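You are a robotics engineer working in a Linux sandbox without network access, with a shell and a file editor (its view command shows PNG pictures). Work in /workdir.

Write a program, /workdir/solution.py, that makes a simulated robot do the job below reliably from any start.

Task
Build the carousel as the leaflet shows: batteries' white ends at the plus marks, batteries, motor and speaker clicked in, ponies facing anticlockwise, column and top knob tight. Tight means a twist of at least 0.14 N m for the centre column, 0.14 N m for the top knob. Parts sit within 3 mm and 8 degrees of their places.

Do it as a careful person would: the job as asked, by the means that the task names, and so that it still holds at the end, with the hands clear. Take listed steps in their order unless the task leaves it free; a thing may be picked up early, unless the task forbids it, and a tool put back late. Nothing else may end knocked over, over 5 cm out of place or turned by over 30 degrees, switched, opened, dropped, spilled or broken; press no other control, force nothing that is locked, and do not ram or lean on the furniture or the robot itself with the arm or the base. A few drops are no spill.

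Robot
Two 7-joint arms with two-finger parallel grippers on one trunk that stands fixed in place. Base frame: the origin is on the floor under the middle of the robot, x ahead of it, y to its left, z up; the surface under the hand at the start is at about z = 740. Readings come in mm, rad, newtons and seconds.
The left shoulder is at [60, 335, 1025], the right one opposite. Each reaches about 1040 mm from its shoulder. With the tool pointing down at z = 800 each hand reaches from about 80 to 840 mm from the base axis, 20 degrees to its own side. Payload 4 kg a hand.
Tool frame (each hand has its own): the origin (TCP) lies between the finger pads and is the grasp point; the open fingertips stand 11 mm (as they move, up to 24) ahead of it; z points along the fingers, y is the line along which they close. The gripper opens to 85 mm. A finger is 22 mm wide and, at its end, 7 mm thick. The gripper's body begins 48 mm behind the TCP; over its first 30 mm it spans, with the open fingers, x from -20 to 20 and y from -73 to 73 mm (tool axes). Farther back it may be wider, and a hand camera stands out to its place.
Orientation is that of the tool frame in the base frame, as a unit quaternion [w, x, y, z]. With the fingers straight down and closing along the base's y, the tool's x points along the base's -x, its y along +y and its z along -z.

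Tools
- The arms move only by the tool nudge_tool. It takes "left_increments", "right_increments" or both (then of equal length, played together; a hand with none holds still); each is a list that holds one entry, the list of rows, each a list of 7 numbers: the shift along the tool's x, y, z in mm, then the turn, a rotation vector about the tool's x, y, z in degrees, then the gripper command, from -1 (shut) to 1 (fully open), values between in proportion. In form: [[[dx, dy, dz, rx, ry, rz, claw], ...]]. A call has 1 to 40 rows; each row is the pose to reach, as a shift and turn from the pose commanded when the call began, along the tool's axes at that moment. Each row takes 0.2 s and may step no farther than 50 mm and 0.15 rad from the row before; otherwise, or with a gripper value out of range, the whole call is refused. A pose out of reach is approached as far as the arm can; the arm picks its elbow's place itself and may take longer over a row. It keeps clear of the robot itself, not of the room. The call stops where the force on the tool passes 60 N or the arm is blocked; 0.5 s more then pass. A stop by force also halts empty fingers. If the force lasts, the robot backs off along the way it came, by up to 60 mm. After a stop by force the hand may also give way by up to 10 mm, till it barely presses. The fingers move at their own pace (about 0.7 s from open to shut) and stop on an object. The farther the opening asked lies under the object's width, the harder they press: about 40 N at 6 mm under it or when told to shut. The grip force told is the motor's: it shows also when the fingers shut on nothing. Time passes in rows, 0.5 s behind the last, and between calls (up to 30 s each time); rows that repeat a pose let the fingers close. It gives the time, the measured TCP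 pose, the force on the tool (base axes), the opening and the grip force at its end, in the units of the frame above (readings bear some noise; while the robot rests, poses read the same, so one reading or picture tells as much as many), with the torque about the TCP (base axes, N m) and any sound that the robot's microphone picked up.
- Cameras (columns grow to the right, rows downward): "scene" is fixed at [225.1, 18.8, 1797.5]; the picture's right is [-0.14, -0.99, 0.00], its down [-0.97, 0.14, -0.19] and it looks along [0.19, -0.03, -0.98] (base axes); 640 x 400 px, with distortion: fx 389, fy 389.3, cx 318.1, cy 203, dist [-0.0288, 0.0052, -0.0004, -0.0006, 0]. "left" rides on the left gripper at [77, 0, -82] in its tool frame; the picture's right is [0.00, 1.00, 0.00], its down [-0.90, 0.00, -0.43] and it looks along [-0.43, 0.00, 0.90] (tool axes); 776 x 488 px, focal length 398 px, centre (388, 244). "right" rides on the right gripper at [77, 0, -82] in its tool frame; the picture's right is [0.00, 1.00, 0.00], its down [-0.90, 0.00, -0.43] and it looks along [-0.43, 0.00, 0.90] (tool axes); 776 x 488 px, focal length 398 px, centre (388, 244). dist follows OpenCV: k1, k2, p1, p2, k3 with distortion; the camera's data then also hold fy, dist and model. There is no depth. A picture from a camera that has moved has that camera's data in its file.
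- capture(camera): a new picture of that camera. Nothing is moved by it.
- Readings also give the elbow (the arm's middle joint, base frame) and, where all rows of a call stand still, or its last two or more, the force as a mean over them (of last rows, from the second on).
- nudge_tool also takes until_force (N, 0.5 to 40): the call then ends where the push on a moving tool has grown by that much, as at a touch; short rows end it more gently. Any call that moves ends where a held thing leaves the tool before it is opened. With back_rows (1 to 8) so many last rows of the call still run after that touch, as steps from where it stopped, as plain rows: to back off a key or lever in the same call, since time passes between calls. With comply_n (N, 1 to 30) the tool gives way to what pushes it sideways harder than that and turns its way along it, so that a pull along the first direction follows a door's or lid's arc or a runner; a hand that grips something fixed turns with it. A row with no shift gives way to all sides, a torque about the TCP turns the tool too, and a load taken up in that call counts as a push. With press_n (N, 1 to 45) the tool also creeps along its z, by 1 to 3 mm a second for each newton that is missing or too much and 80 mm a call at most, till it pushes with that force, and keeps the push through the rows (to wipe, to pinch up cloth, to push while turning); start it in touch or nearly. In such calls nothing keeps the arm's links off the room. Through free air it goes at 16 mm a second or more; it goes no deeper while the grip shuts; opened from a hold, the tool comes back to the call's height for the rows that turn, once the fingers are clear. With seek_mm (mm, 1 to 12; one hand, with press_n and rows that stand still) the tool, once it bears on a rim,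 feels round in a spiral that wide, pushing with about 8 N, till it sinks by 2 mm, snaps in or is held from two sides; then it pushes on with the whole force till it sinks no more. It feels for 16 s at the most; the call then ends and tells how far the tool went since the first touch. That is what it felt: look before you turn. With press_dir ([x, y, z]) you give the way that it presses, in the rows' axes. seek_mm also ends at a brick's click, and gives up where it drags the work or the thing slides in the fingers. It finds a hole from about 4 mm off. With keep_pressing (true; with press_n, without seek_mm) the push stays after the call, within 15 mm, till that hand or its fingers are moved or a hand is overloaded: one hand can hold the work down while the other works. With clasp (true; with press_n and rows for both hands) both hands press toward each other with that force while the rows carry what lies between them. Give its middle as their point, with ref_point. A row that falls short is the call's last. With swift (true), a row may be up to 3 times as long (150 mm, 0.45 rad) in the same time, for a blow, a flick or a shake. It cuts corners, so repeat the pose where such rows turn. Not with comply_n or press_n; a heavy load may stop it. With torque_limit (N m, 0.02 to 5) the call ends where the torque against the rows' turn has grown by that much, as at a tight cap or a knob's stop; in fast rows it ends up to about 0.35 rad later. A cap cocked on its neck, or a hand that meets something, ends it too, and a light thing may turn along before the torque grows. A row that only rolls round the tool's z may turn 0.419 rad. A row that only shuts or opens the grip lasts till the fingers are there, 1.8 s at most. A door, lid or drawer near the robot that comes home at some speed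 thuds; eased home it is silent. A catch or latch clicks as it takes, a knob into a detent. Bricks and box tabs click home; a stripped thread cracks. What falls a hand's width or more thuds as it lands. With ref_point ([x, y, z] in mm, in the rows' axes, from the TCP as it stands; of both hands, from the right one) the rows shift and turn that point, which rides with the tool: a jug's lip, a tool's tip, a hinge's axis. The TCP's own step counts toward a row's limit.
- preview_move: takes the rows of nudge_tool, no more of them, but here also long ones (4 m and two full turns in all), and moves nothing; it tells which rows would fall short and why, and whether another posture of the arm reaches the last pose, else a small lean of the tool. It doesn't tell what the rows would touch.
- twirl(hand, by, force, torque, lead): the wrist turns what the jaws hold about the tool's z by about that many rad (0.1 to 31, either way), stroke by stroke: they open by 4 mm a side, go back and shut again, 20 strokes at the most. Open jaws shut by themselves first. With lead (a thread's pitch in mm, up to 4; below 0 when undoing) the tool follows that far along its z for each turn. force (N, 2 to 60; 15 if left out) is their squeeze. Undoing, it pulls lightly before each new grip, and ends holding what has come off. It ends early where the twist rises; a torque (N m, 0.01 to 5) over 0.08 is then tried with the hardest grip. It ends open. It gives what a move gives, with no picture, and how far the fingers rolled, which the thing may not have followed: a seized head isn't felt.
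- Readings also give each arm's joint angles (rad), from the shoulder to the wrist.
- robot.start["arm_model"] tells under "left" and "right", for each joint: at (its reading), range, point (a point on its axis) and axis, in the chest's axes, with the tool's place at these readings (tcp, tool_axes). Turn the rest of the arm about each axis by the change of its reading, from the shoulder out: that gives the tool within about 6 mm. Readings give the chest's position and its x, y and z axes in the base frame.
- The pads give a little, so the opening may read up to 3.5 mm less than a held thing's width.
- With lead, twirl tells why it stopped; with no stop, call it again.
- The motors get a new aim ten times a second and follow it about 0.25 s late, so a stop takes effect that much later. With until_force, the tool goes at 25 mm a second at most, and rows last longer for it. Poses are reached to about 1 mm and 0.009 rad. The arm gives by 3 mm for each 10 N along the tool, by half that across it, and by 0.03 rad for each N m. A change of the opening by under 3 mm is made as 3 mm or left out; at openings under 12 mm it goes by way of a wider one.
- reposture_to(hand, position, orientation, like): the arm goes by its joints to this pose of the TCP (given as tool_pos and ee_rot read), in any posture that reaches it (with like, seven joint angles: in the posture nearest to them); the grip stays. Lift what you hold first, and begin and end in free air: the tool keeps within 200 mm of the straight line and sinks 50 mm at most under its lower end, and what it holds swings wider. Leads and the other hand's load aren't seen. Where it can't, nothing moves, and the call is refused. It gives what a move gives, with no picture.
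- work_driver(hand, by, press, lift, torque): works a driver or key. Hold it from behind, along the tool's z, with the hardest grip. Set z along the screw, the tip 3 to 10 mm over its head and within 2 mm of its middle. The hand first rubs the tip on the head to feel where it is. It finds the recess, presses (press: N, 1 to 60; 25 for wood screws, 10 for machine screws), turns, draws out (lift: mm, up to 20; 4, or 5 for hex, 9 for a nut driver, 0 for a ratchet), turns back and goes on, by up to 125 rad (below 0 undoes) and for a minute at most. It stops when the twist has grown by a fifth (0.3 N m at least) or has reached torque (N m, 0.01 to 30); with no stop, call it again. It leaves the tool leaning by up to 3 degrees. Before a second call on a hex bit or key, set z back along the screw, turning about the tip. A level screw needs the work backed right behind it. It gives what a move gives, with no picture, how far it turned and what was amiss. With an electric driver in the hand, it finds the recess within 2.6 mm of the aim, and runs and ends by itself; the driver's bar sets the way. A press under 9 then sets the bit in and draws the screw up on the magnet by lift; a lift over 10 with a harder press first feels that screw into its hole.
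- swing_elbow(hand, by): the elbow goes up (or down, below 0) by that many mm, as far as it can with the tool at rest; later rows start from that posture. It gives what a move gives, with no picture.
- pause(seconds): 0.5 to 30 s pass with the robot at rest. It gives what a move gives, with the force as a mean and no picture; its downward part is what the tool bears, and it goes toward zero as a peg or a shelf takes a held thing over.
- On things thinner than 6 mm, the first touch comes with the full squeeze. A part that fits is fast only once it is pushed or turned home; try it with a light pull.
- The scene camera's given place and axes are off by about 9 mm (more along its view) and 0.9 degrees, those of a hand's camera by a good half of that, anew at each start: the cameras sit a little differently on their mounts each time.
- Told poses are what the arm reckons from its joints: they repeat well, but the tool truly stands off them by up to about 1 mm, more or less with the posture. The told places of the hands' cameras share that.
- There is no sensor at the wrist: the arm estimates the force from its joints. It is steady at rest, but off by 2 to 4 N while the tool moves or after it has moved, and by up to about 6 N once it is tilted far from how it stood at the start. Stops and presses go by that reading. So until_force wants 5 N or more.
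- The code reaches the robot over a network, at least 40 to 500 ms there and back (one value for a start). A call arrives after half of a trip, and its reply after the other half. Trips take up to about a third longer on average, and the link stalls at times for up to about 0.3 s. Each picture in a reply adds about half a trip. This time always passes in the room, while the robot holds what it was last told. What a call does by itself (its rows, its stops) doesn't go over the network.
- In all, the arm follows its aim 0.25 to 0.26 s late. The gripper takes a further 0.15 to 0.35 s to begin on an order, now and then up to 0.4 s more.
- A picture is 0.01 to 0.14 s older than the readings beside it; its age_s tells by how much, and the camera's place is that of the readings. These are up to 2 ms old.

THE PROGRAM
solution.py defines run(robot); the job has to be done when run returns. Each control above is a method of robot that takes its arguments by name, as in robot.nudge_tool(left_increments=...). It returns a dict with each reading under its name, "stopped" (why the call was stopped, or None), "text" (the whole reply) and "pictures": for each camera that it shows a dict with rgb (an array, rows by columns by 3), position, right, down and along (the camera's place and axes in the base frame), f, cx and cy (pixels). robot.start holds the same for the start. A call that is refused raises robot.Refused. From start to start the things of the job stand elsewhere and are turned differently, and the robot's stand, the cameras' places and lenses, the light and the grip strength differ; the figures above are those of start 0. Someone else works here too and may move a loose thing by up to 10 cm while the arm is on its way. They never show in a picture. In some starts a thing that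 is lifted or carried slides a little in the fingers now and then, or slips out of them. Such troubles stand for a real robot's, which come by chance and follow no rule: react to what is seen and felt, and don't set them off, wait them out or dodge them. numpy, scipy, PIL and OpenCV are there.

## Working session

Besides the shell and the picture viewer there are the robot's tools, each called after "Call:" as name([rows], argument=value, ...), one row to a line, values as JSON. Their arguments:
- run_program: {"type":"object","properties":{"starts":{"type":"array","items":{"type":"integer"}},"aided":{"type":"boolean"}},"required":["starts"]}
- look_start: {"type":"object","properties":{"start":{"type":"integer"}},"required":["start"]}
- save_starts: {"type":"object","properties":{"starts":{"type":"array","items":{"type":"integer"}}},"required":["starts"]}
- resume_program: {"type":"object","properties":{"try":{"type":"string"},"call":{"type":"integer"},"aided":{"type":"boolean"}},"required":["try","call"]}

Start 0 reads:
t: 0.0
left_tool_pos: [516.6, 167.9, 1022.9]
left_ee_rot: [0.0, 0.0, 1.0, 0.0]
left_contact_force: [0.0, 0.0, 0.0]
left_moment: [0.0, 0.0, 0.0]
left_grip_width: 85.2
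left_grasp_force: 0.1
left_joint angles: [-0.08, 0.536, -0.714, 1.347, 0.347, 1.384, 2.515]
left_elbow: [270.0, 353.9, 1388.9]
right_tool_pos: [531.2, -332.6, 994.2]
right_ee_rot: [0.001, 0.0, 1.0, 0.0]
right_contact_force: [0.0, 0.0, 0.0]
right_moment: [0.0, 0.0, 0.0]
right_grip_width: 85.2
right_grasp_force: 0.1
right_joint angles: [-0.639, 0.688, -1.147, 1.456, 0.627, 1.398, 2.616]
right_elbow: [265.9, -494.1, 1354.0]
chest position: [0.1, 0.0, 1024.9]
chest axes: [[1.0, 0.0004, 0.0], [-0.0004, 1.0, 0.0], [0.0, 0.0, 1.0]]
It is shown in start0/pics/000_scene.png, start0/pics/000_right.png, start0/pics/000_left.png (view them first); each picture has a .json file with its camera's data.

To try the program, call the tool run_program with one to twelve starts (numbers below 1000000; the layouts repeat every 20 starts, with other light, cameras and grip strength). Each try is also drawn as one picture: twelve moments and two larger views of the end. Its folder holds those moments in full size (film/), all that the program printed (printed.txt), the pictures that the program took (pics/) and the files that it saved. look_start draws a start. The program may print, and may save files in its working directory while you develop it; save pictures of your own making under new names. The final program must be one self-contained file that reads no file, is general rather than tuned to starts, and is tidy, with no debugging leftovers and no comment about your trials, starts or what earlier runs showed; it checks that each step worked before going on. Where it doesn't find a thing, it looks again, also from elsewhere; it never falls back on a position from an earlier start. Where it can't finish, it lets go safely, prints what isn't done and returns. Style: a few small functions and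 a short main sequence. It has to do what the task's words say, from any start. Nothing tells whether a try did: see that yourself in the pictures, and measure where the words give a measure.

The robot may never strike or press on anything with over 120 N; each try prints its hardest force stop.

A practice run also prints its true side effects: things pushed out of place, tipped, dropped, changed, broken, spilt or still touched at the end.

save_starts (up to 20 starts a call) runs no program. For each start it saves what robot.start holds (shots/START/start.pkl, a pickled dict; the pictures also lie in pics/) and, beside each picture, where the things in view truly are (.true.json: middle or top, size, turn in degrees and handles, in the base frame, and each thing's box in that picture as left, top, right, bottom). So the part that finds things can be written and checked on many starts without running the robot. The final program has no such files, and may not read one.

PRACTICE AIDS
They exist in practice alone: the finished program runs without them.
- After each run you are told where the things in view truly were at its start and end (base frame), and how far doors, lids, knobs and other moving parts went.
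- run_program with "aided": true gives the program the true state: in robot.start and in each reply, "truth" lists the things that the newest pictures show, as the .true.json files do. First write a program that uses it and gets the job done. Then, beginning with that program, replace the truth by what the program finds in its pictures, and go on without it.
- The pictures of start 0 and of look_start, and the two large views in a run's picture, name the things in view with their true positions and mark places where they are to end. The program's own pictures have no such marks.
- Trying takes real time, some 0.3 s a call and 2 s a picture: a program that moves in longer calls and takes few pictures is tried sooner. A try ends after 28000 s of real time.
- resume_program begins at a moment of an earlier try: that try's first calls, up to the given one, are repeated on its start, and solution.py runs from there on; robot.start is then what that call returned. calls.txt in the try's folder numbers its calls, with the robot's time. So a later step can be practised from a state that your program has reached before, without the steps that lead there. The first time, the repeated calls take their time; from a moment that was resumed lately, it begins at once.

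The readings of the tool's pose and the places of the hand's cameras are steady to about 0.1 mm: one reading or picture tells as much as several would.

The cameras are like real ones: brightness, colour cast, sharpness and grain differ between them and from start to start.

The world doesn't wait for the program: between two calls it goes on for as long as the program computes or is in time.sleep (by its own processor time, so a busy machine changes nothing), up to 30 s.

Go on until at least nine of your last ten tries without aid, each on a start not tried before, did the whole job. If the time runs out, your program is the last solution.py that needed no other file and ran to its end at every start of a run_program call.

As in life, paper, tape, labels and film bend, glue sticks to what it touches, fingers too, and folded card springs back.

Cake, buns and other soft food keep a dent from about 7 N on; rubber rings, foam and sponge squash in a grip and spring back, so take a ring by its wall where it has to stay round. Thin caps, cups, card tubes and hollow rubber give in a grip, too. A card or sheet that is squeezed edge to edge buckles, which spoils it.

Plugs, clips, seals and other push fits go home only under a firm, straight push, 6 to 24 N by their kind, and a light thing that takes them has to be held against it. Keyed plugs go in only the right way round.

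```bash
cd /workdir; ls -laR . | head -50; cat start0/pics/*.json; nproc; free -g; python3 -c "import cv2, numpy, scipy; print(cv2.__version__, numpy.__version__, scipy.__version__)"
```

```text
.:
total 16
drwxr-xr-x  4 agent agent 4096 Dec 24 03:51 .
drwxr-xr-x 22 root  root  4096 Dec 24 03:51 ..
drwxr-xr-x  2 agent agent 4096 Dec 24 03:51 pics
drwxr-xr-x  3 agent agent 4096 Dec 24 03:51 start0

./pics:
total 8
drwxr-xr-x 2 agent agent 4096 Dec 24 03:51 .
drwxr-xr-x 4 agent agent 4096 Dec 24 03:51 ..

./start0:
total 12
drwxr-xr-x 3 agent agent 4096 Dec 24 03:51 .
drwxr-xr-x 4 agent agent 4096 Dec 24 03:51 ..
drwxr-xr-x 2 agent agent 4096 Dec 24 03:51 pics

./start0/pics:
total 1456
drwxr-xr-x 2 agent agent   4096 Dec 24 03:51 .
drwxr-xr-x 3 agent agent   4096 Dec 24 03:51 ..
-rw-r--r-- 1 agent agent    190 Jan  1  1970 000_left.json
-rw-r--r-- 1 agent agent 513233 Jan  1  1970 000_left.png
-rw-r--r-- 1 agent agent    194 Jan  1  1970 000_right.json
-rw-r--r-- 1 agent agent 551534 Jan  1  1970 000_right.png
-rw-r--r-- 1 agent agent    275 Jan  1  1970 000_scene.json
-rw-r--r-- 1 agent agent 400877 Jan  1  1970 000_scene.png
{"position": [440.0, 168.1, 1104.8], "right": [0.001, 1.0, 0.0002], "down": [0.9038, -0.001, 0.428], "along": [0.428, -0.0003, -0.9038], "f": 398.5, "cx": 388.0, "cy": 244.0, "age_s": 0.042}{"position": [454.5, -332.4, 1076.0], "right": [0.0003, 1.0, 0.0003], "down": [0.9034, -0.0004, 0.4288], "along": [0.4288, 0.0001, -0.9034], "f": 398.5, "cx": 388.0, "cy": 244.0, "age_s": 0.038}{"position": [225.1, 18.8, 1797.5], "right": [-0.138, -0.9904, 0.0], "down": [-0.9724, 0.1355, -0.1901], "along": [0.1883, -0.0262, -0.9818], "f": 389.0, "cx": 318.1, "cy": 203.0, "fy": 389.3, "dist": [-0.0288, 0.0052, -0.0004, -0.0006, 0], "model": "radial", "age_s": 0.118}2
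               total        used        free      shared  buff/cache   available
Mem:               3           0           3           0           0           3
Swap:              0           0           0
4.12.0 2.3.5 1.16.1
```

View /workdir/start0/pics/000_scene.png

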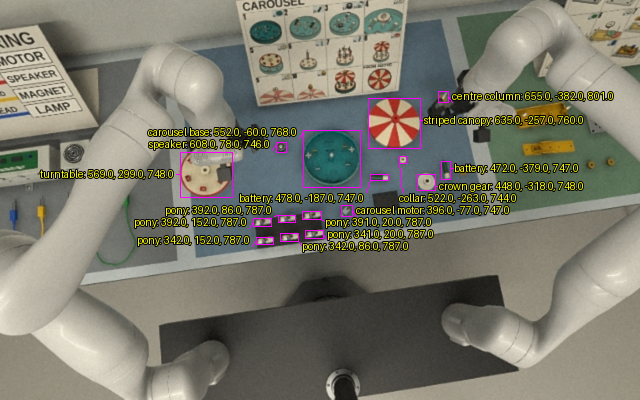

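View /workdir/start0/pics/000_right.png

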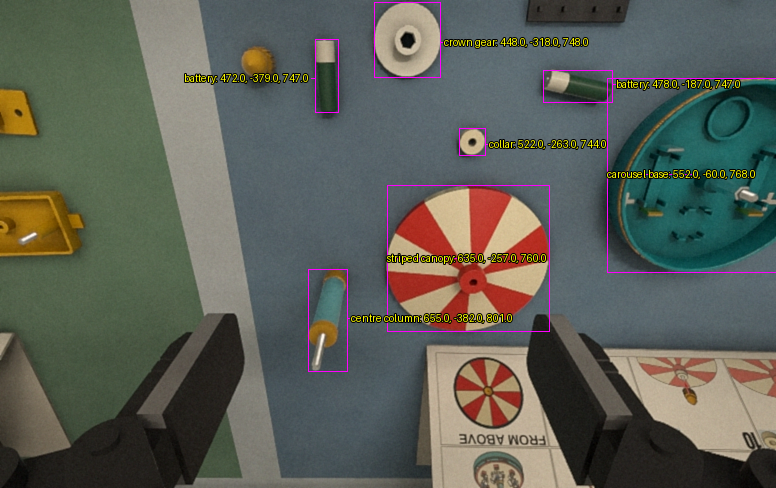

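View /workdir/start0/pics/000_left.png

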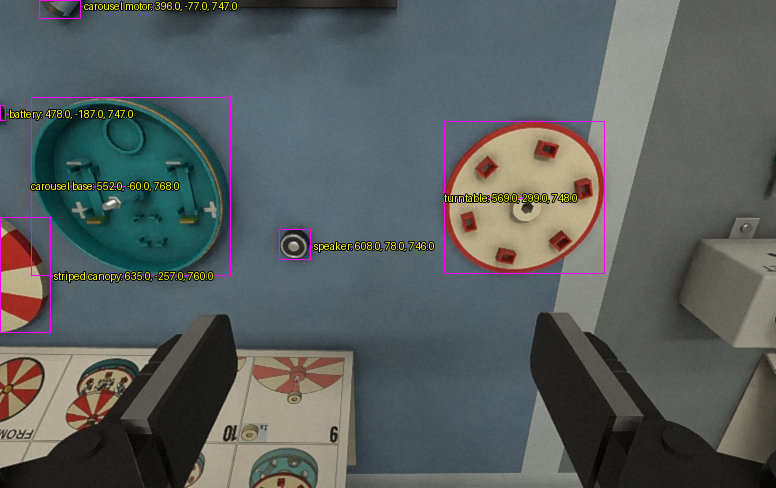

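Call:
save_starts(starts=[0,1,2,3,4,5,6,7,8,9,10,11,12,13,14,15,16,17,18,19])

```text
shots/0: start.pkl, pics/000_scene.true.json, pics/000_right.true.json, pics/000_left.true.json
shots/1: start.pkl, pics/000_scene.true.json, pics/000_right.true.json, pics/000_left.true.json
shots/2: start.pkl, pics/000_scene.true.json, pics/000_right.true.json, pics/000_left.true.json
shots/3: start.pkl, pics/000_scene.true.json, pics/000_right.true.json, pics/000_left.true.json
shots/4: start.pkl, pics/000_scene.true.json, pics/000_right.true.json, pics/000_left.true.json
shots/5: start.pkl, pics/000_scene.true.json, pics/000_right.true.json, pics/000_left.true.json
shots/6: start.pkl, pics/000_scene.true.json, pics/000_right.true.json, pics/000_left.true.json
shots/7: start.pkl, pics/000_scene.true.json, pics/000_right.true.json, pics/000_left.true.json
shots/8: start.pkl, pics/000_scene.true.json, pics/000_right.true.json, pics/000_left.true.json
shots/9: start.pkl, pics/000_scene.true.json, pics/000_right.true.json, pics/000_left.true.json
shots/10: start.pkl, pics/000_scene.true.json, pics/000_right.true.json, pics/000_left.true.json
shots/11: start.pkl, pics/000_scene.true.json, pics/000_right.true.json, pics/000_left.true.json
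shots/12: start.pkl, pics/000_scene.true.json, pics/000_right.true.json, pics/000_left.true.json
shots/13: start.pkl, pics/000_scene.true.json, pics/000_right.true.json, pics/000_left.true.json
shots/14: start.pkl, pics/000_scene.true.json, pics/000_right.true.json, pics/000_left.true.json
shots/15: start.pkl, pics/000_scene.true.json, pics/000_right.true.json, pics/000_left.true.json
shots/16: start.pkl, pics/000_scene.true.json, pics/000_right.true.json, pics/000_left.true.json
shots/17: start.pkl, pics/000_scene.true.json, pics/000_right.true.json, pics/000_left.true.json
shots/18: start.pkl, pics/000_scene.true.json, pics/000_right.true.json, pics/000_left.true.json
shots/19: start.pkl, pics/000_scene.true.json, pics/000_right.true.json, pics/000_left.true.json
```

```bash
cd /workdir; ls -la shots/0 shots/0/pics; cat shots/0/pics/000_scene.true.json; echo; cat shots/0/pics/000_right.true.json; echo; python3 -c "
import pickle
d=pickle.load(open('shots/0/start.pkl','rb'))
for k,v in d.items():
    if k=='pictures':
        for c,p in v.items(): print(c,{a:(b.shape if a=='rgb' else b) for a,b in p.items()})
    else: print(k,repr(v))
"
```

```text
shots/0:
total 2988
drwxr-xr-x  3 agent agent    4096 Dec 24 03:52 .
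drwxr-xr-x 22 agent agent    4096 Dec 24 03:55 ..
drwxr-xr-x  2 agent agent    4096 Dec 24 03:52 pics
-rw-r--r--  1 agent agent 3044894 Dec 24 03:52 start.pkl

shots/0/pics:
total 1516
drwxr-xr-x 2 agent agent   4096 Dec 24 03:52 .
drwxr-xr-x 3 agent agent   4096 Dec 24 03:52 ..
-rw-r--r-- 1 agent agent    190 Jan  1  1970 000_left.json
-rw-r--r-- 1 agent agent 539086 Jan  1  1970 000_left.png
-rw-r--r-- 1 agent agent   2395 Jan  1  1970 000_left.true.json
-rw-r--r-- 1 agent agent    194 Jan  1  1970 000_right.json
-rw-r--r-- 1 agent agent 580188 Jan  1  1970 000_right.png
-rw-r--r-- 1 agent agent   2432 Jan  1  1970 000_right.true.json
-rw-r--r-- 1 agent agent    275 Jan  1  1970 000_scene.json
-rw-r--r-- 1 agent agent 394711 Jan  1  1970 000_scene.png
-rw-r--r-- 1 agent agent   2697 Jan  1  1970 000_scene.true.json
{"time_s": 0.0, "things": [{"name": "carousel base", "centre": [552.0, -60.0, 768.0], "size": [160.0, 160.0, 56.0], "yaw": -90.0, "tilt": 0, "foot_top_z": [740.0, 796.0], "box": [303, 130, 360, 187]}, {"name": "crown gear", "centre": [448.0, -318.0, 748.0], "size": [49.0, 49.0, 15.0], "yaw": -99.0, "tilt": 0, "foot_top_z": [740.0, 755.0], "box": [417, 174, 435, 190]}, {"name": "turntable", "centre": [569.0, 299.0, 748.0], "size": [150.0, 150.0, 16.0], "yaw": 47.0, "tilt": 0, "foot_top_z": [740.0, 756.0], "box": [180, 152, 232, 197]}, {"name": "pony", "centre": [342.0, 152.0, 787.0], "size": [48.0, 12.0, 84.0], "yaw": -90.0, "tilt": 0, "foot_top_z": [745.0, 829.0], "box": [256, 237, 273, 244]}, {"name": "pony", "centre": [342.0, 86.0, 787.0], "size": [48.0, 12.0, 84.0], "yaw": -90.0, "tilt": 0, "foot_top_z": [745.0, 829.0], "box": [280, 233, 298, 241]}, {"name": "pony", "centre": [341.0, 20.0, 787.0], "size": [48.0, 12.0, 84.0], "yaw": -90.0, "tilt": 0, "foot_top_z":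 [745.0, 829.0], "box": [305, 230, 323, 238]}, {"name": "pony", "centre": [392.0, 152.0, 787.0], "size": [48.0, 12.0, 84.0], "yaw": -90.0, "tilt": 0, "foot_top_z": [745.0, 829.0], "box": [253, 218, 271, 226]}, {"name": "pony", "centre": [392.0, 86.0, 787.0], "size": [48.0, 12.0, 84.0], "yaw": -90.0, "tilt": 0, "foot_top_z": [745.0, 829.0], "box": [278, 215, 295, 222]}, {"name": "pony", "centre": [391.0, 20.0, 787.0], "size": [48.0, 12.0, 84.0], "yaw": -90.0, "tilt": 0, "foot_top_z": [745.0, 829.0], "box": [302, 211, 321, 219]}, {"name": "striped canopy", "centre": [635.0, -257.0, 760.0], "size": [151.0, 151.0, 40.0], "yaw": 4.0, "tilt": 0, "foot_top_z": [740.0, 780.0], "box": [368, 98, 420, 148]}, {"name": "collar", "centre": [522.0, -263.0, 744.0], "size": [20.0, 20.0, 8.0], "yaw": -144.0, "tilt": 0, "foot_top_z": [740.0, 748.0], "box": [399, 156, 406, 163]}, {"name": "battery", "centre": [472.0, -379.0, 747.0], "size": [14.0, 50.0, 14.0], "yaw": 91.0, "tilt": 0, "foot_top_z": [740.0, 754.0], "box": [441, 161, 450, 179]}, {"name": "battery", "centre": [478.0, -187.0, 747.0], "size": [14.0, 50.0, 14.0], "yaw": 169.0, "tilt": 0, "foot_top_z": [740.0, 754.0], "box": [370, 174, 388, 180]}, {"name": "carousel motor", "centre": [396.0, -77.0, 747.0], "size": [20.0, 37.0, 15.0], "yaw": -140.0, "tilt": 0, "foot_top_z": [740.0, 755.0], "box": [341, 205, 352, 216]}, {"name": "speaker", "centre": [608.0, 78.0, 746.0], "size": [28.0, 28.0, 12.0], "yaw": 71.0, "tilt": 0, "foot_top_z": [740.0, 752.0], "box": [276, 142, 286, 152]}, {"name": "centre column", "centre": [655.0, -382.0, 801.0], "size": [22.0, 22.0, 123.0], "yaw": -74.0, "tilt": 0, "foot_top_z": [740.0, 863.0], "box": [438, 91, 448, 102]}]}
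{"time_s": 0.0, "things": [{"name": "carousel base", "centre": [552.0, -60.0, 768.0], "size": [160.0, 160.0, 56.0], "yaw": -90.0, "tilt": 0, "foot_top_z": [740.0, 796.0], "box": [607, 78, 776, 272]}, {"name": "crown gear", "centre": [448.0, -318.0, 748.0], "size": [49.0, 49.0, 15.0], "yaw": -99.0, "tilt": 0, "foot_top_z": [740.0, 755.0], "box": [374, 2, 440, 77]}, {"name": "turntable", "centre": [569.0, 299.0, 748.0], "size": [150.0, 150.0, 16.0], "yaw": 47.0, "tilt": 0, "foot_top_z": [740.0, 756.0]}, {"name": "pony", "centre": [342.0, 152.0, 787.0], "size": [48.0, 12.0, 84.0], "yaw": -90.0, "tilt": 0, "foot_top_z": [745.0, 829.0]}, {"name": "pony", "centre": [342.0, 86.0, 787.0], "size": [48.0, 12.0, 84.0], "yaw": -90.0, "tilt": 0, "foot_top_z": [745.0, 829.0]}, {"name": "pony", "centre": [341.0, 20.0, 787.0], "size": [48.0, 12.0, 84.0], "yaw": -90.0, "tilt": 0, "foot_top_z": [745.0, 829.0]}, {"name": "pony", "centre": [392.0, 152.0, 787.0], "size": [48.0, 12.0, 84.0], "yaw": -90.0, "tilt": 0, "foot_top_z": [745.0, 829.0]}, {"name": "pony", "centre": [392.0, 86.0, 787.0], "size": [48.0, 12.0, 84.0], "yaw": -90.0, "tilt": 0, "foot_top_z": [745.0, 829.0]}, {"name": "pony", "centre": [391.0, 20.0, 787.0], "size": [48.0, 12.0, 84.0], "yaw": -90.0, "tilt": 0, "foot_top_z": [745.0, 829.0]}, {"name": "striped canopy", "centre": [635.0, -257.0, 760.0], "size": [151.0, 151.0, 40.0], "yaw": 4.0, "tilt": 0, "foot_top_z": [740.0, 780.0], "box": [387, 185, 549, 331]}, {"name": "collar", "centre": [522.0, -263.0, 744.0], "size": [20.0, 20.0, 8.0], "yaw": -144.0, "tilt": 0, "foot_top_z": [740.0, 748.0], "box": [459, 128, 485, 155]}, {"name": "battery", "centre": [472.0, -379.0, 747.0], "size": [14.0, 50.0, 14.0], "yaw": 91.0, "tilt": 0, "foot_top_z": [740.0, 754.0], "box": [315, 39, 338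, 112]}, {"name": "battery", "centre": [478.0, -187.0, 747.0], "size": [14.0, 50.0, 14.0], "yaw": 169.0, "tilt": 0, "foot_top_z": [740.0, 754.0], "box": [543, 70, 612, 102]}, {"name": "carousel motor", "centre": [396.0, -77.0, 747.0], "size": [20.0, 37.0, 15.0], "yaw": -140.0, "tilt": 0, "foot_top_z": [740.0, 755.0]}, {"name": "speaker", "centre": [608.0, 78.0, 746.0], "size": [28.0, 28.0, 12.0], "yaw": 71.0, "tilt": 0, "foot_top_z": [740.0, 752.0]}, {"name": "centre column", "centre": [655.0, -382.0, 801.0], "size": [22.0, 22.0, 123.0], "yaw": -74.0, "tilt": 0, "foot_top_z": [740.0, 863.0], "box": [308, 269, 347, 371]}]}
stopped None
text 't: 0.0\nleft_tool_pos: [516.6, 167.9, 1022.9]\nleft_ee_rot: [0.0, 0.0, 1.0, 0.0]\nleft_contact_force: [0.0, 0.0, 0.0]\nleft_moment: [0.0, 0.0, 0.0]\nleft_grip_width: 85.2\nleft_grasp_force: 0.1\nleft_joint angles: [-0.08, 0.536, -0.714, 1.347, 0.347, 1.384, 2.515]\nleft_elbow: [270.0, 353.9, 1388.9]\nright_tool_pos: [531.2, -332.6, 994.2]\nright_ee_rot: [0.001, 0.0, 1.0, 0.0]\nright_contact_force: [0.0, 0.0, 0.0]\nright_moment: [0.0, 0.0, 0.0]\nright_grip_width: 85.2\nright_grasp_force: 0.1\nright_joint angles: [-0.639, 0.688, -1.147, 1.456, 0.627, 1.398, 2.616]\nright_elbow: [265.9, -494.1, 1354.0]\nchest position: [0.1, 0.0, 1024.9]\nchest axes: [[1.0, 0.0004, 0.0], [-0.0004, 1.0, 0.0], [0.0, 0.0, 1.0]]'
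t 0.0
left_tool_pos [516.6, 167.9, 1022.9]
left_ee_rot [0.0, 0.0, 1.0, 0.0]
left_contact_force [0.0, 0.0, 0.0]
left_moment [0.0, 0.0, 0.0]
left_grip_width 85.2
left_grasp_force 0.1
left_joint angles [-0.08, 0.536, -0.714, 1.347, 0.347, 1.384, 2.515]
left_elbow [270.0, 353.9, 1388.9]
right_tool_pos [531.2, -332.6, 994.2]
right_ee_rot [0.001, 0.0, 1.0, 0.0]
right_contact_force [0.0, 0.0, 0.0]
right_moment [0.0, 0.0, 0.0]
right_grip_width 85.2
right_grasp_force 0.1
right_joint angles [-0.639, 0.688, -1.147, 1.456, 0.627, 1.398, 2.616]
right_elbow [265.9, -494.1, 1354.0]
chest position [0.1, 0.0, 1024.9]
chest axes [[1.0, 0.0004, 0.0], [-0.0004, 1.0, 0.0], [0.0, 0.0, 1.0]]
scene {'position': array([ 225.1,   18.8, 1797.5]), 'right': array([-0.138 , -0.9904,  0.    ]), 'down': array([-0.9724,  0.1355, -0.1901]), 'along': array([ 0.1883, -0.0262, -0.9818]), 'f': 389.0, 'cx': 318.1, 'cy': 203.0, 'fy': 389.3, 'dist': array([-0.0288,  0.0052, -0.0004, -0.0006,  0.    ]), 'model': 'radial', 'age_s': 0.118, 'rgb': (400, 640, 3)}
right {'position': array([ 454.5, -332.4, 1076. ]), 'right': array([3.e-04, 1.e+00, 3.e-04]), 'down': array([ 9.034e-01, -4.000e-04,  4.288e-01]), 'along': array([ 4.288e-01,  1.000e-04, -9.034e-01]), 'f': 398.5, 'cx': 388.0, 'cy': 244.0, 'age_s': 0.038, 'rgb': (488, 776, 3)}
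left {'position': array([ 440. ,  168.1, 1104.8]), 'right': array([1.e-03, 1.e+00, 2.e-04]), 'down': array([ 0.9038, -0.001 ,  0.428 ]), 'along': array([ 4.280e-01, -3.000e-04, -9.038e-01]), 'f': 398.5, 'cx': 388.0, 'cy': 244.0, 'age_s': 0.042, 'rgb': (488, 776, 3)}
arm_model {'left': {'at': [-0.08098, 0.53547, -0.71349, 1.34809, 0.34697, 1.38352, 2.51589], 'range': [[-3.05433, 3.05433], [-2.19911, 2.19911], [-3.05433, 3.05433], [0.03491, 2.53073], [-3.05433, 3.05433], [-2.04204, 2.04204], [-3.05433, 3.05433]], 'point': [[60.0, 330.0, -128.4], [59.6, 335.4, 0.0], [166.0, 350.4, 180.9], [269.8, 354.0, 364.0], [432.6, 228.9, 327.3], [516.8, 167.8, 307.6], [516.7, 167.7, 140.1]], 'axis': [[0.0, 0.0, -1.0], [-0.081, 0.9967, 0.0], [0.5085, 0.0413, 0.8601], [0.4999, 0.7992, -0.3339], [0.7961, -0.5758, -0.1862], [0.586, 0.8103, 0.0002], [0.0, 0.0002, -1.0]], 'slides': [False, False, False, False, False, False, False], 'tcp': [516.7, 167.7, -1.9], 'tool_axes': [[-1.0, 0.0004, 0.0], [0.0004, 1.0, 0.0002], [0.0, 0.0002, -1.0]]}, 'right': {'at': [-0.63809, 0.68714, -1.14581, 1.45526, 0.62692, 1.39818, 2.6159], 'range': [[-3.05433, 3.05433], [-2.19911, 2.19911], [-3.05433, 3.05433], [0.03491, 2.53073], [-3.05433, 3.05433], [-2.04204, 2.04204], [-3.05433, 3.05433]], 'point': [[60.0, -330.0, -128.4], [56.8, -334.3, 0.0], [160.2, -418.9, 162.6], [265.4, -493.6, 328.9], [440.9, -385.7, 297.0], [531.1, -333.2, 279.0], [531.2, -332.9, 111.5]], 'axis': [[0.0, 0.0, 1.0], [0.5957, 0.8032, 0.0], [-0.5096, 0.3779, -0.773], [-0.3201, 0.7507, 0.578], [-0.8521, -0.4948, 0.1707], [-0.5022, 0.8648, -0.0001], [-0.001, -0.0005, 1.0]], 'slides': [False, False, False, False, False, False, False], 'tcp': [531.3, -332.9, -30.5], 'tool_axes': [[-1.0, -0.0004, -0.001], [-0.0004, 1.0, 0.0005], [0.001, 0.0005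, -1.0]]}}
```

```bash
cd /workdir; python3 -c "
import json,pickle
for s in range(20):
    d=pickle.load(open(f'shots/{s}/start.pkl','rb'))
    print('==',s,d['left_tool_pos'],d['right_tool_pos'],d['chest position'],d['pictures']['scene']['position'])
    seen={}
    for c in ['scene','left','right']:
        t=json.load(open(f'shots/{s}/pics/000_{c}.true.json'))
        for th in t['things']:
            seen[(th['name'],tuple(th['centre']))]=th
    print('; '.join(f\"{th['name']} {[int(v) for v in th['centre']]} {int(th['yaw'])}\"+(f\" tilt{th['tilt']}\" if th['tilt'] else '') for th in seen.values()))
"
python3 -c "
from PIL import Image
for k in range(2):
    W=Image.new('RGB',(640*3,400*3))
    for i in range(9):
        W.paste(Image.open(f'shots/{k*9+i+1}/pics/000_scene.png'),(640*(i%3),400*(i//3)))
    W.save(f'/tmp/m{k}.png')
"
```

```text
== 0 [516.6, 167.9, 1022.9] [531.2, -332.6, 994.2] [0.1, 0.0, 1024.9] [ 225.1   18.8 1797.5]
carousel base [552, -60, 768] -90; crown gear [448, -318, 748] -99; turntable [569, 299, 748] 47; pony [342, 152, 787] -90; pony [342, 86, 787] -90; pony [341, 20, 787] -90; pony [392, 152, 787] -90; pony [392, 86, 787] -90; pony [391, 20, 787] -90; striped canopy [635, -257, 760] 4; collar [522, -263, 744] -144; battery [472, -379, 747] 91; battery [478, -187, 747] 169; carousel motor [396, -77, 747] -140; speaker [608, 78, 746] 71; centre column [655, -382, 801] -74
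== 1 [493.7, 225.4, 1040.8] [431.7, -157.4, 1065.4] [-0.1, 0.0, 1024.7] [ 138.5 -322.2 2071.3]
carousel base [625, 18, 768] -85; crown gear [476, 26, 748] -24; turntable [667, 214, 748] 76; pony [403, 296, 787] -54; pony [441, 243, 787] -54; pony [480, 189, 787] -54; pony [443, 325, 787] -54; pony [482, 272, 787] -54; pony [521, 218, 787] -54; striped canopy [650, -198, 760] -99; collar [490, -68, 744] 60; battery [480, -345, 747] 27; battery [504, -263, 747] -17; carousel motor [482, 94, 747] -47; speaker [429, 93, 746] 80; centre column [668, -349, 801] -56
== 2 [448.6, 101.2, 1036.8] [534.8, -328.5, 1003.1] [-0.1, -0.0, 1024.9] [ 134.5 -140.8 1785.5]
carousel base [614, -86, 768] -92; crown gear [482, -496, 748] 129; turntable [642, 117, 748] 18; pony [453, 282, 787] -88; pony [455, 216, 787] -88; pony [458, 150, 787] -88; pony [503, 284, 787] -88; pony [505, 218, 787] -88; pony [508, 152, 787] -88; striped canopy [652, -278, 760] 175; collar [501, -415, 744] 83; battery [438, 69, 747] 85; battery [531, -287, 747] -13; carousel motor [385, -185, 747] 13; speaker [416, -98, 746] 41; centre column [539, -375, 801] -106
== 3 [497.3, 218.8, 1012.2] [505.1, -201.1, 1056.0] [-0.1, 0.2, 1024.9] [ 210.3   18.6 1784.4]
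carousel base [488, 45, 768] -86; crown gear [657, -129, 748] 3; turntable [533, 260, 748] -135; pony [312, 308, 787] -90; pony [312, 242, 787] -90; pony [312, 176, 787] -90; pony [362, 308, 787] -90; pony [362, 242, 787] -90; pony [362, 176, 787] -90; striped canopy [505, -136, 760] -178; collar [622, -265, 744] -153; battery [297, -232, 747] -57; battery [651, 53, 747] -112; carousel motor [334, -31, 747] 97; speaker [323, 34, 746] -152; centre column [494, -248, 801] -55
== 4 [494.8, 470.2, 1077.5] [532.1, -109.5, 980.4] [0.1, 0.1, 1024.8] [ 310.1   57.9 1818.5]
carousel base [587, 152, 768] -90; crown gear [420, -292, 748] 61; turntable [630, 425, 748] -141; pony [401, 461, 787] -112; pony [377, 399, 787] -112; pony [352, 338, 787] -112; pony [448, 442, 787] -112; pony [423, 381, 787] -112; pony [399, 320, 787] -112; striped canopy [615, -54, 760] 23; collar [360, 73, 744] 27; battery [357, 189, 747] -147; battery [474, 15, 747] -161; carousel motor [442, -67, 747] -116; speaker [426, 156, 746] -140; centre column [459, -149, 801] -71
== 5 [479.5, 254.0, 1011.1] [451.4, -83.3, 1062.5] [0.1, -0.1, 1024.8] [ 229.3  123.7 1842.6]
carousel base [595, 105, 768] 92; crown gear [304, 264, 748] -75; turntable [592, 405, 748] 61; pony [361, 473, 787] -79; pony [374, 408, 787] -79; pony [387, 343, 787] -79; pony [411, 482, 787] -79; pony [423, 417, 787] -79; pony [436, 353, 787] -79; striped canopy [613, -87, 760] -5; collar [457, 31, 744] -109; battery [457, -127, 747] -93; battery [328, -249, 747] -31; carousel motor [277, 138, 747] 9; speaker [451, 183, 746] 137; centre column [502, -210, 801] -109
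== 6 [487.9, 239.0, 1056.1] [519.6, -159.6, 1012.9] [-0.0, -0.1, 1024.9] [ 245.5  730.9 1459.3]
carousel base [681, 76, 768] 80; crown gear [651, -342, 748] -159; turntable [692, 397, 748] -91; pony [501, 386, 787] -112; pony [476, 325, 787] -112; pony [451, 264, 787] -112; pony [547, 367, 787] -112; pony [522, 306, 787] -112; pony [497, 245, 787] -112; striped canopy [650, -116, 760] -92; collar [819, -197, 744] -30; battery [508, -292, 747] 8; battery [490, 80, 747] 35; carousel motor [477, 164, 747] -113; speaker [621, 272, 746] 167; centre column [639, -281, 801] -91
== 7 [461.1, 287.5, 1079.3] [372.8, -51.2, 1038.3] [0.2, -0.2, 1024.7] [ -43.3  136.4 2065.6]
carousel base [552, 90, 768] -90; crown gear [404, -225, 748] 62; turntable [663, 325, 748] -110; pony [408, 395, 787] -96; pony [401, 330, 787] -96; pony [393, 264, 787] -96; pony [458, 390, 787] -96; pony [450, 324, 787] -96; pony [443, 259, 787] -96; striped canopy [594, -85, 760] -91; collar [354, -120, 744] 147; battery [659, 35, 747] 179; battery [350, 166, 747] 103; carousel motor [399, 41, 747] 98; speaker [362, 117, 746] -51; centre column [535, -265, 801] -63
== 8 [503.3, 204.5, 1046.2] [494.8, -225.5, 1016.4] [-0.1, 0.0, 1024.7] [ 181.  -66. 1786.]
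carousel base [640, 12, 768] 8; crown gear [492, -449, 748] -144; turntable [592, 210, 748] 86; pony [401, 262, 787] -91; pony [400, 196, 787] -91; pony [398, 130, 787] -91; pony [451, 260, 787] -91; pony [450, 194, 787] -91; pony [448, 128, 787] -91; striped canopy [616, -225, 760] -81; collar [498, -282, 744] 75; battery [391, -362, 747] -156; battery [366, -273, 747] 134; carousel motor [410, -95, 747] 51; speaker [407, -18, 746] 51; centre column [608, -407, 801] -94
== 9 [518.5, 404.0, 1004.9] [451.8, -85.0, 1082.1] [0.1, 0.0, 1024.9] [ 389.7  167.9 1810.2]
carousel base [645, 156, 768] -84; crown gear [411, -84, 748] -130; turntable [680, 360, 748] 12; pony [411, 415, 787] -96; pony [405, 349, 787] -96; pony [398, 284, 787] -96; pony [461, 410, 787] -96; pony [455, 345, 787] -96; pony [448, 279, 787] -96; striped canopy [656, -68, 760] 79; collar [525, 85, 744] -58; battery [506, 146, 747] 149; battery [490, -199, 747] -25; carousel motor [399, 81, 747] 23; speaker [425, 193, 746] 82; centre column [589, -223, 801] -62
== 10 [443.6, 315.2, 1082.2] [532.0, -107.8, 1026.3] [0.2, 0.1, 1025.0] [ 162.2    6.6 1798.6]
carousel base [622, 184, 768] -155; crown gear [357, -168, 748] 75; turntable [616, 415, 748] 89; pony [430, 462, 787] -103; pony [416, 397, 787] -103; pony [401, 333, 787] -103; pony [479, 450, 787] -103; pony [464, 386, 787] -103; pony [450, 322, 787] -103; striped canopy [560, -40, 760] 4; collar [501, -246, 744] -174; battery [365, 115, 747] -119; battery [550, -317, 747] 180; carousel motor [488, 110, 747] -2; speaker [420, 179, 746] -131; centre column [664, -171, 801] -69
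== 11 [525.5, 139.2, 982.6] [504.2, -341.2, 984.6] [-0.0, 0.1, 1024.8] [ 235.7   59.1 1790.8]
carousel base [515, -47, 768] -109; crown gear [396, -288, 748] -68; turntable [612, 247, 748] 136; pony [351, 257, 787] -91; pony [350, 191, 787] -91; pony [348, 125, 787] -91; pony [401, 256, 787] -91; pony [400, 190, 787] -91; pony [398, 124, 787] -91; striped canopy [546, -261, 760] -94; collar [511, -396, 744] 97; battery [324, -326, 747] -142; battery [400, -379, 747] -166; carousel motor [300, -47, 747] -67; speaker [375, -64, 746] -110; centre column [636, -403, 801] -93
== 12 [518.0, 164.7, 978.2] [533.2, -330.4, 1004.0] [0.1, 0.1, 1024.5] [ 180.2 -108.4 1798.2]
carousel base [519, 21, 768] -93; crown gear [683, -119, 748] -150; turntable [609, 234, 748] -96; pony [418, 289, 787] -91; pony [417, 223, 787] -91; pony [416, 157, 787] -91; pony [468, 288, 787] -91; pony [467, 222, 787] -91; pony [466, 156, 787] -91; striped canopy [541, -230, 760] -84; collar [627, -455, 744] -132; battery [395, 5, 747] -23; battery [525, -349, 747] -57; carousel motor [344, 51, 747] -148; speaker [360, 161, 746] -77; centre column [690, -364, 801] -110
== 13 [479.6, 255.2, 1000.1] [456.3, -58.5, 997.7] [0.0, -0.1, 1024.9] [  10.4  795.7 1352.2]
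carousel base [539, 147, 768] 81; crown gear [383, -9, 748] -1; turntable [532, 365, 748] -85; pony [296, 335, 787] -93; pony [294, 269, 787] -93; pony [291, 203, 787] -93; pony [346, 333, 787] -93; pony [343, 267, 787] -93; pony [341, 201, 787] -93; striped canopy [618, -83, 760] -90; collar [450, -160, 744] -21; battery [376, -139, 747] -66; battery [473, -51, 751] 31; carousel motor [285, 52, 747] 45; speaker [375, 127, 746] -17; centre column [602, -217, 801] -93
== 14 [522.0, 251.5, 987.1] [433.4, -153.6, 1078.7] [0.0, -0.0, 1024.8] [ 291.3 -416.2 2109.4]
carousel base [694, 55, 768] -92; crown gear [606, -397, 748] 132; turntable [709, 265, 748] -106; pony [445, 308, 787] -73; pony [465, 245, 787] -73; pony [484, 182, 787] -73; pony [493, 323, 787] -73; pony [513, 260, 787] -73; pony [532, 197, 787] -73; striped canopy [656, -193, 760] 176; collar [786, -328, 744] 64; battery [454, -170, 747] -82; battery [465, -231, 747] 90; carousel motor [430, -42, 747] 163; speaker [524, 54, 746] 167; centre column [704, -337, 801] -114
== 15 [503.6, 205.2, 1009.3] [423.4, -179.0, 1062.1] [0.0, 0.0, 1024.9] [ 259.9   16.2 1821.6]
carousel base [562, 24, 768] -75; crown gear [703, -225, 748] -73; turntable [595, 292, 748] -24; pony [397, 327, 787] -94; pony [392, 261, 787] -94; pony [388, 196, 787] -94; pony [447, 324, 787] -94; pony [442, 258, 787] -94; pony [438, 192, 787] -94; striped canopy [559, -214, 760] 4; collar [604, -436, 744] 146; battery [359, 71, 747] -20; battery [417, -395, 747] 11; carousel motor [354, -47, 747] -17; speaker [431, -39, 746] 0; centre column [557, -372, 801] -110
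== 16 [518.8, 162.8, 1010.2] [508.8, -191.0, 1046.2] [0.0, 0.0, 1024.6] [ 160.8  -97.1 2133.7]
carousel base [588, 93, 768] -105; crown gear [381, -200, 748] 165; turntable [627, 324, 748] -34; pony [332, 269, 787] -87; pony [335, 203, 787] -87; pony [338, 137, 787] -87; pony [382, 271, 787] -87; pony [385, 205, 787] -87; pony [388, 139, 787] -87; striped canopy [600, -154, 760] -76; collar [468, -150, 744] 171; battery [501, -376, 747] 150; battery [391, -278, 747] 90; carousel motor [407, -32, 747] 101; speaker [443, 110, 746] 165; centre column [665, -296, 801] -95
== 17 [476.6, 261.0, 1081.0] [496.4, -221.5, 1027.9] [-0.1, 0.0, 1024.9] [  45.5  175.5 1755.7]
carousel base [555, 71, 768] -180; crown gear [477, -344, 748] 164; turntable [570, 329, 748] -127; pony [357, 323, 787] -80; pony [369, 258, 787] -80; pony [380, 193, 787] -80; pony [407, 332, 787] -80; pony [418, 267, 787] -80; pony [429, 202, 787] -80; striped canopy [540, -155, 760] -95; collar [291, -309, 744] 25; battery [349, 51, 747] 84; battery [277, -145, 747] -55; carousel motor [424, -21, 747] 178; speaker [412, 55, 746] 123; centre column [630, -300, 801] -80
== 18 [498.2, 217.2, 1053.1] [480.4, -253.9, 1000.5] [0.1, -0.0, 1024.9] [ 189.8 -435.5 2114. ]
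carousel base [607, -37, 768] -87; crown gear [471, -511, 748] -43; turntable [679, 168, 748] -170; pony [446, 266, 787] -103; pony [431, 202, 787] -103; pony [416, 138, 787] -103; pony [495, 255, 787] -103; pony [479, 191, 787] -103; pony [464, 126, 787] -103; striped canopy [600, -283, 760] 7; collar [569, -437, 744] 70; battery [555, 103, 747] -142; battery [467, 59, 747] -94; carousel motor [440, -74, 747] -125; speaker [420, -22, 746] 171; centre column [561, -396, 801] -79
== 19 [515.5, 171.5, 1006.4] [466.1, -278.8, 1013.0] [0.1, -0.0, 1024.6] [ 190.5  128.6 1776.9]
carousel base [620, -33, 768] 0; crown gear [660, -448, 748] 5; turntable [601, 165, 748] -94; pony [391, 238, 787] -107; pony [372, 175, 787] -107; pony [353, 112, 787] -107; pony [439, 224, 787] -107; pony [420, 160, 787] -107; pony [401, 97, 787] -107; striped canopy [618, -260, 760] 91; collar [334, -165, 744] 87; battery [484, -532, 747] 146; battery [407, -362, 747] 92; carousel motor [492, -191, 747] -59; speaker [484, -107, 746] 19; centre column [472, -354, 801] -81
```

View /tmp/m0.png

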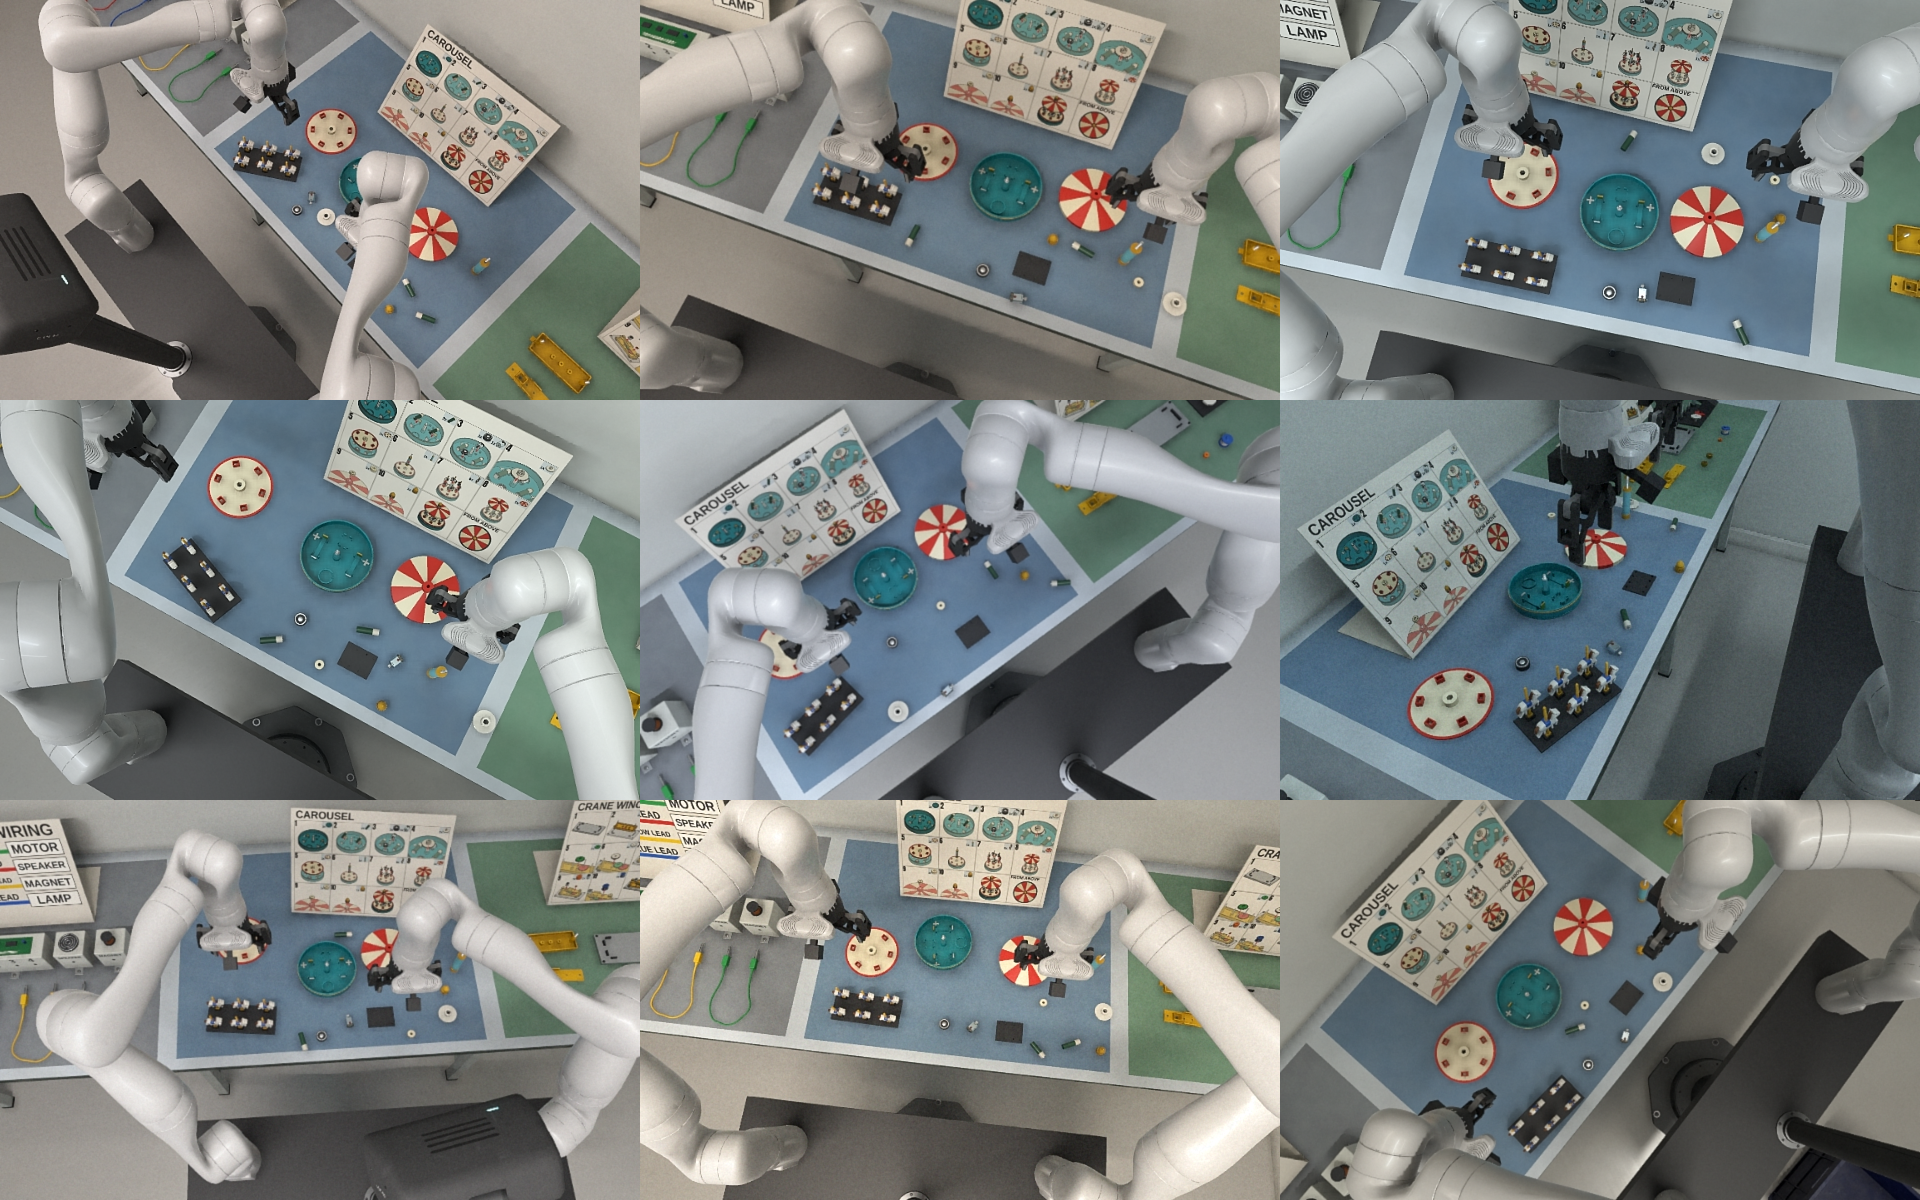

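```bash
mkdir -p /workdir/dev; cd /workdir; cat > dev/lib0.py <<'EOF'
import numpy as np, cv2, pickle, json
from scipy.spatial.transform import Rotation as Rot

def quat(q): return Rot.from_quat([q[1], q[2], q[3], q[0]]).as_matrix()
def Rz(d): return Rot.from_euler('z', d, degrees=True).as_matrix()
def Ry(d): return Rot.from_euler('y', d, degrees=True).as_matrix()
def Rx(d): return Rot.from_euler('x', d, degrees=True).as_matrix()
DOWN = np.diag([-1., 1., -1.])
def down(yaw=0, pitch=0): return Rz(yaw) @ Ry(pitch) @ DOWN
CAM = np.array([77., 0, -82]); CAMZ = np.array([-0.428, 0, 0.9038])

class Arm:
    def __init__(s, robot, name):
        s.robot, s.name = robot, name
        s.last = robot.start
        s.sync(); s.claw = s.width/42.5-1 if s.width < 84 else 1
    def sync(s):
        s.p = s.pos.copy(); s.R = s.rot.copy()
    @property
    def pos(s): return np.array(s.last[s.name+'_tool_pos'], float)
    @property
    def rot(s): return quat(s.last[s.name+'_ee_rot'])
    @property
    def width(s): return s.last[s.name+'_grip_width']
    @property
    def force(s): return np.array(s.last[s.name+'_contact_force'], float)
    def rows(s, rows, **kw):
        s.last = s.robot.nudge_tool(**{s.name+'_increments': [[[float(v) for v in r] for r in rows]]}, **kw)
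        return s.last
    def move(s, p=None, R=None, w=None, step=40, hold=0, **kw):
        p = s.p if p is None else np.array(p, float); R = s.R if R is None else R
        if w is not None: s.claw = float(np.clip(w/42.5-1, -1, 1))
        while True:
            d = s.R.T @ (p - s.p); rv = Rot.from_matrix(s.R.T @ R).as_rotvec()
            n = int(max(1, np.ceil(np.linalg.norm(d)/step), np.ceil(np.linalg.norm(rv)/0.14)))
            m = min(n, 40-hold)
            rows = [[*(d*k/n), *np.degrees(rv*k/n), s.claw] for k in range(1, m+1)]
            rows += [rows[-1]]*hold
            r = s.rows(rows, **kw)
            if r['stopped']:
                print('STOP', r['stopped']); s.sync(); return r
            s.p = s.p + s.R @ d*m/n; s.R = s.R @ Rot.from_rotvec(rv*m/n).as_matrix()
            if m == n: return r
    def view(s, target, dist, yaw=0, pitch=0):
        R = down(yaw, pitch)
        return s.move(np.array(target) - R @ (CAM + CAMZ*dist), R)
    def snap(s):
        r = s.robot.capture(camera=s.name)
        return r['pictures'][s.name]
EOF
cat dev/lib0.py > solution.py; cat >> solution.py <<'EOF'

def run(robot):
    L, R = Arm(robot, 'left'), Arm(robot, 'right')
    print(json.dumps(robot.start.get('truth')))
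    r = L.move([450, 400, 1050])
    print(r['text']); print(r.keys(), list(r['pictures']))
    for y in (-180, 20):
        for tz, tx in ((800, 790), (900, 880)):
            r = R.view([tx, y, tz], 215, 0, -20)
            print(R.p, R.pos)
            R.snap()
    print(r['text'])
    R.move([500, -60, 1000], down())
    R.view([552, -60, 750], 220, 0, 25.3); R.snap()
    R.view([552, -60, 750], 200, 0, 0); R.snap()
    R.view([552, -60, 750], 200, 60, 0); R.snap()
    R.view([552, -60, 750], 200, -60, 0); R.snap()
    R.view([396, -77, 747], 160, 0, 0); R.snap()
    R.view([396, -77, 747], 160, 90, 0); R.snap()
    R.view([448, -318, 747], 160, 0, 0); R.snap()
    R.view([470, -420, 747], 170, 0, 0); R.snap()
    R.move(R.p+[0,0,150])
    R.view([655, -382, 800], 230, 0, -20); R.snap()
    R.view([635, -257, 760], 230, 0, -30); R.snap()
    R.move([450, -400, 1050], down())
    L.view([569, 299, 750], 180, 0, 0); L.snap()
    L.view([608, 78, 750], 170, 0, 0); L.snap()
    L.move(L.p+[0,0,150])
    L.view([367, 86, 790], 200, 0, 0); L.snap()
    L.view([367, 86, 790], 220, 0, -30); L.snap()
    L.view([367, 86, 790], 200, -90, 0); r=robot.capture(camera='left'); print(r['text']); print(json.dumps(r.get('truth')))
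EOF
```

```text
(no output)
```

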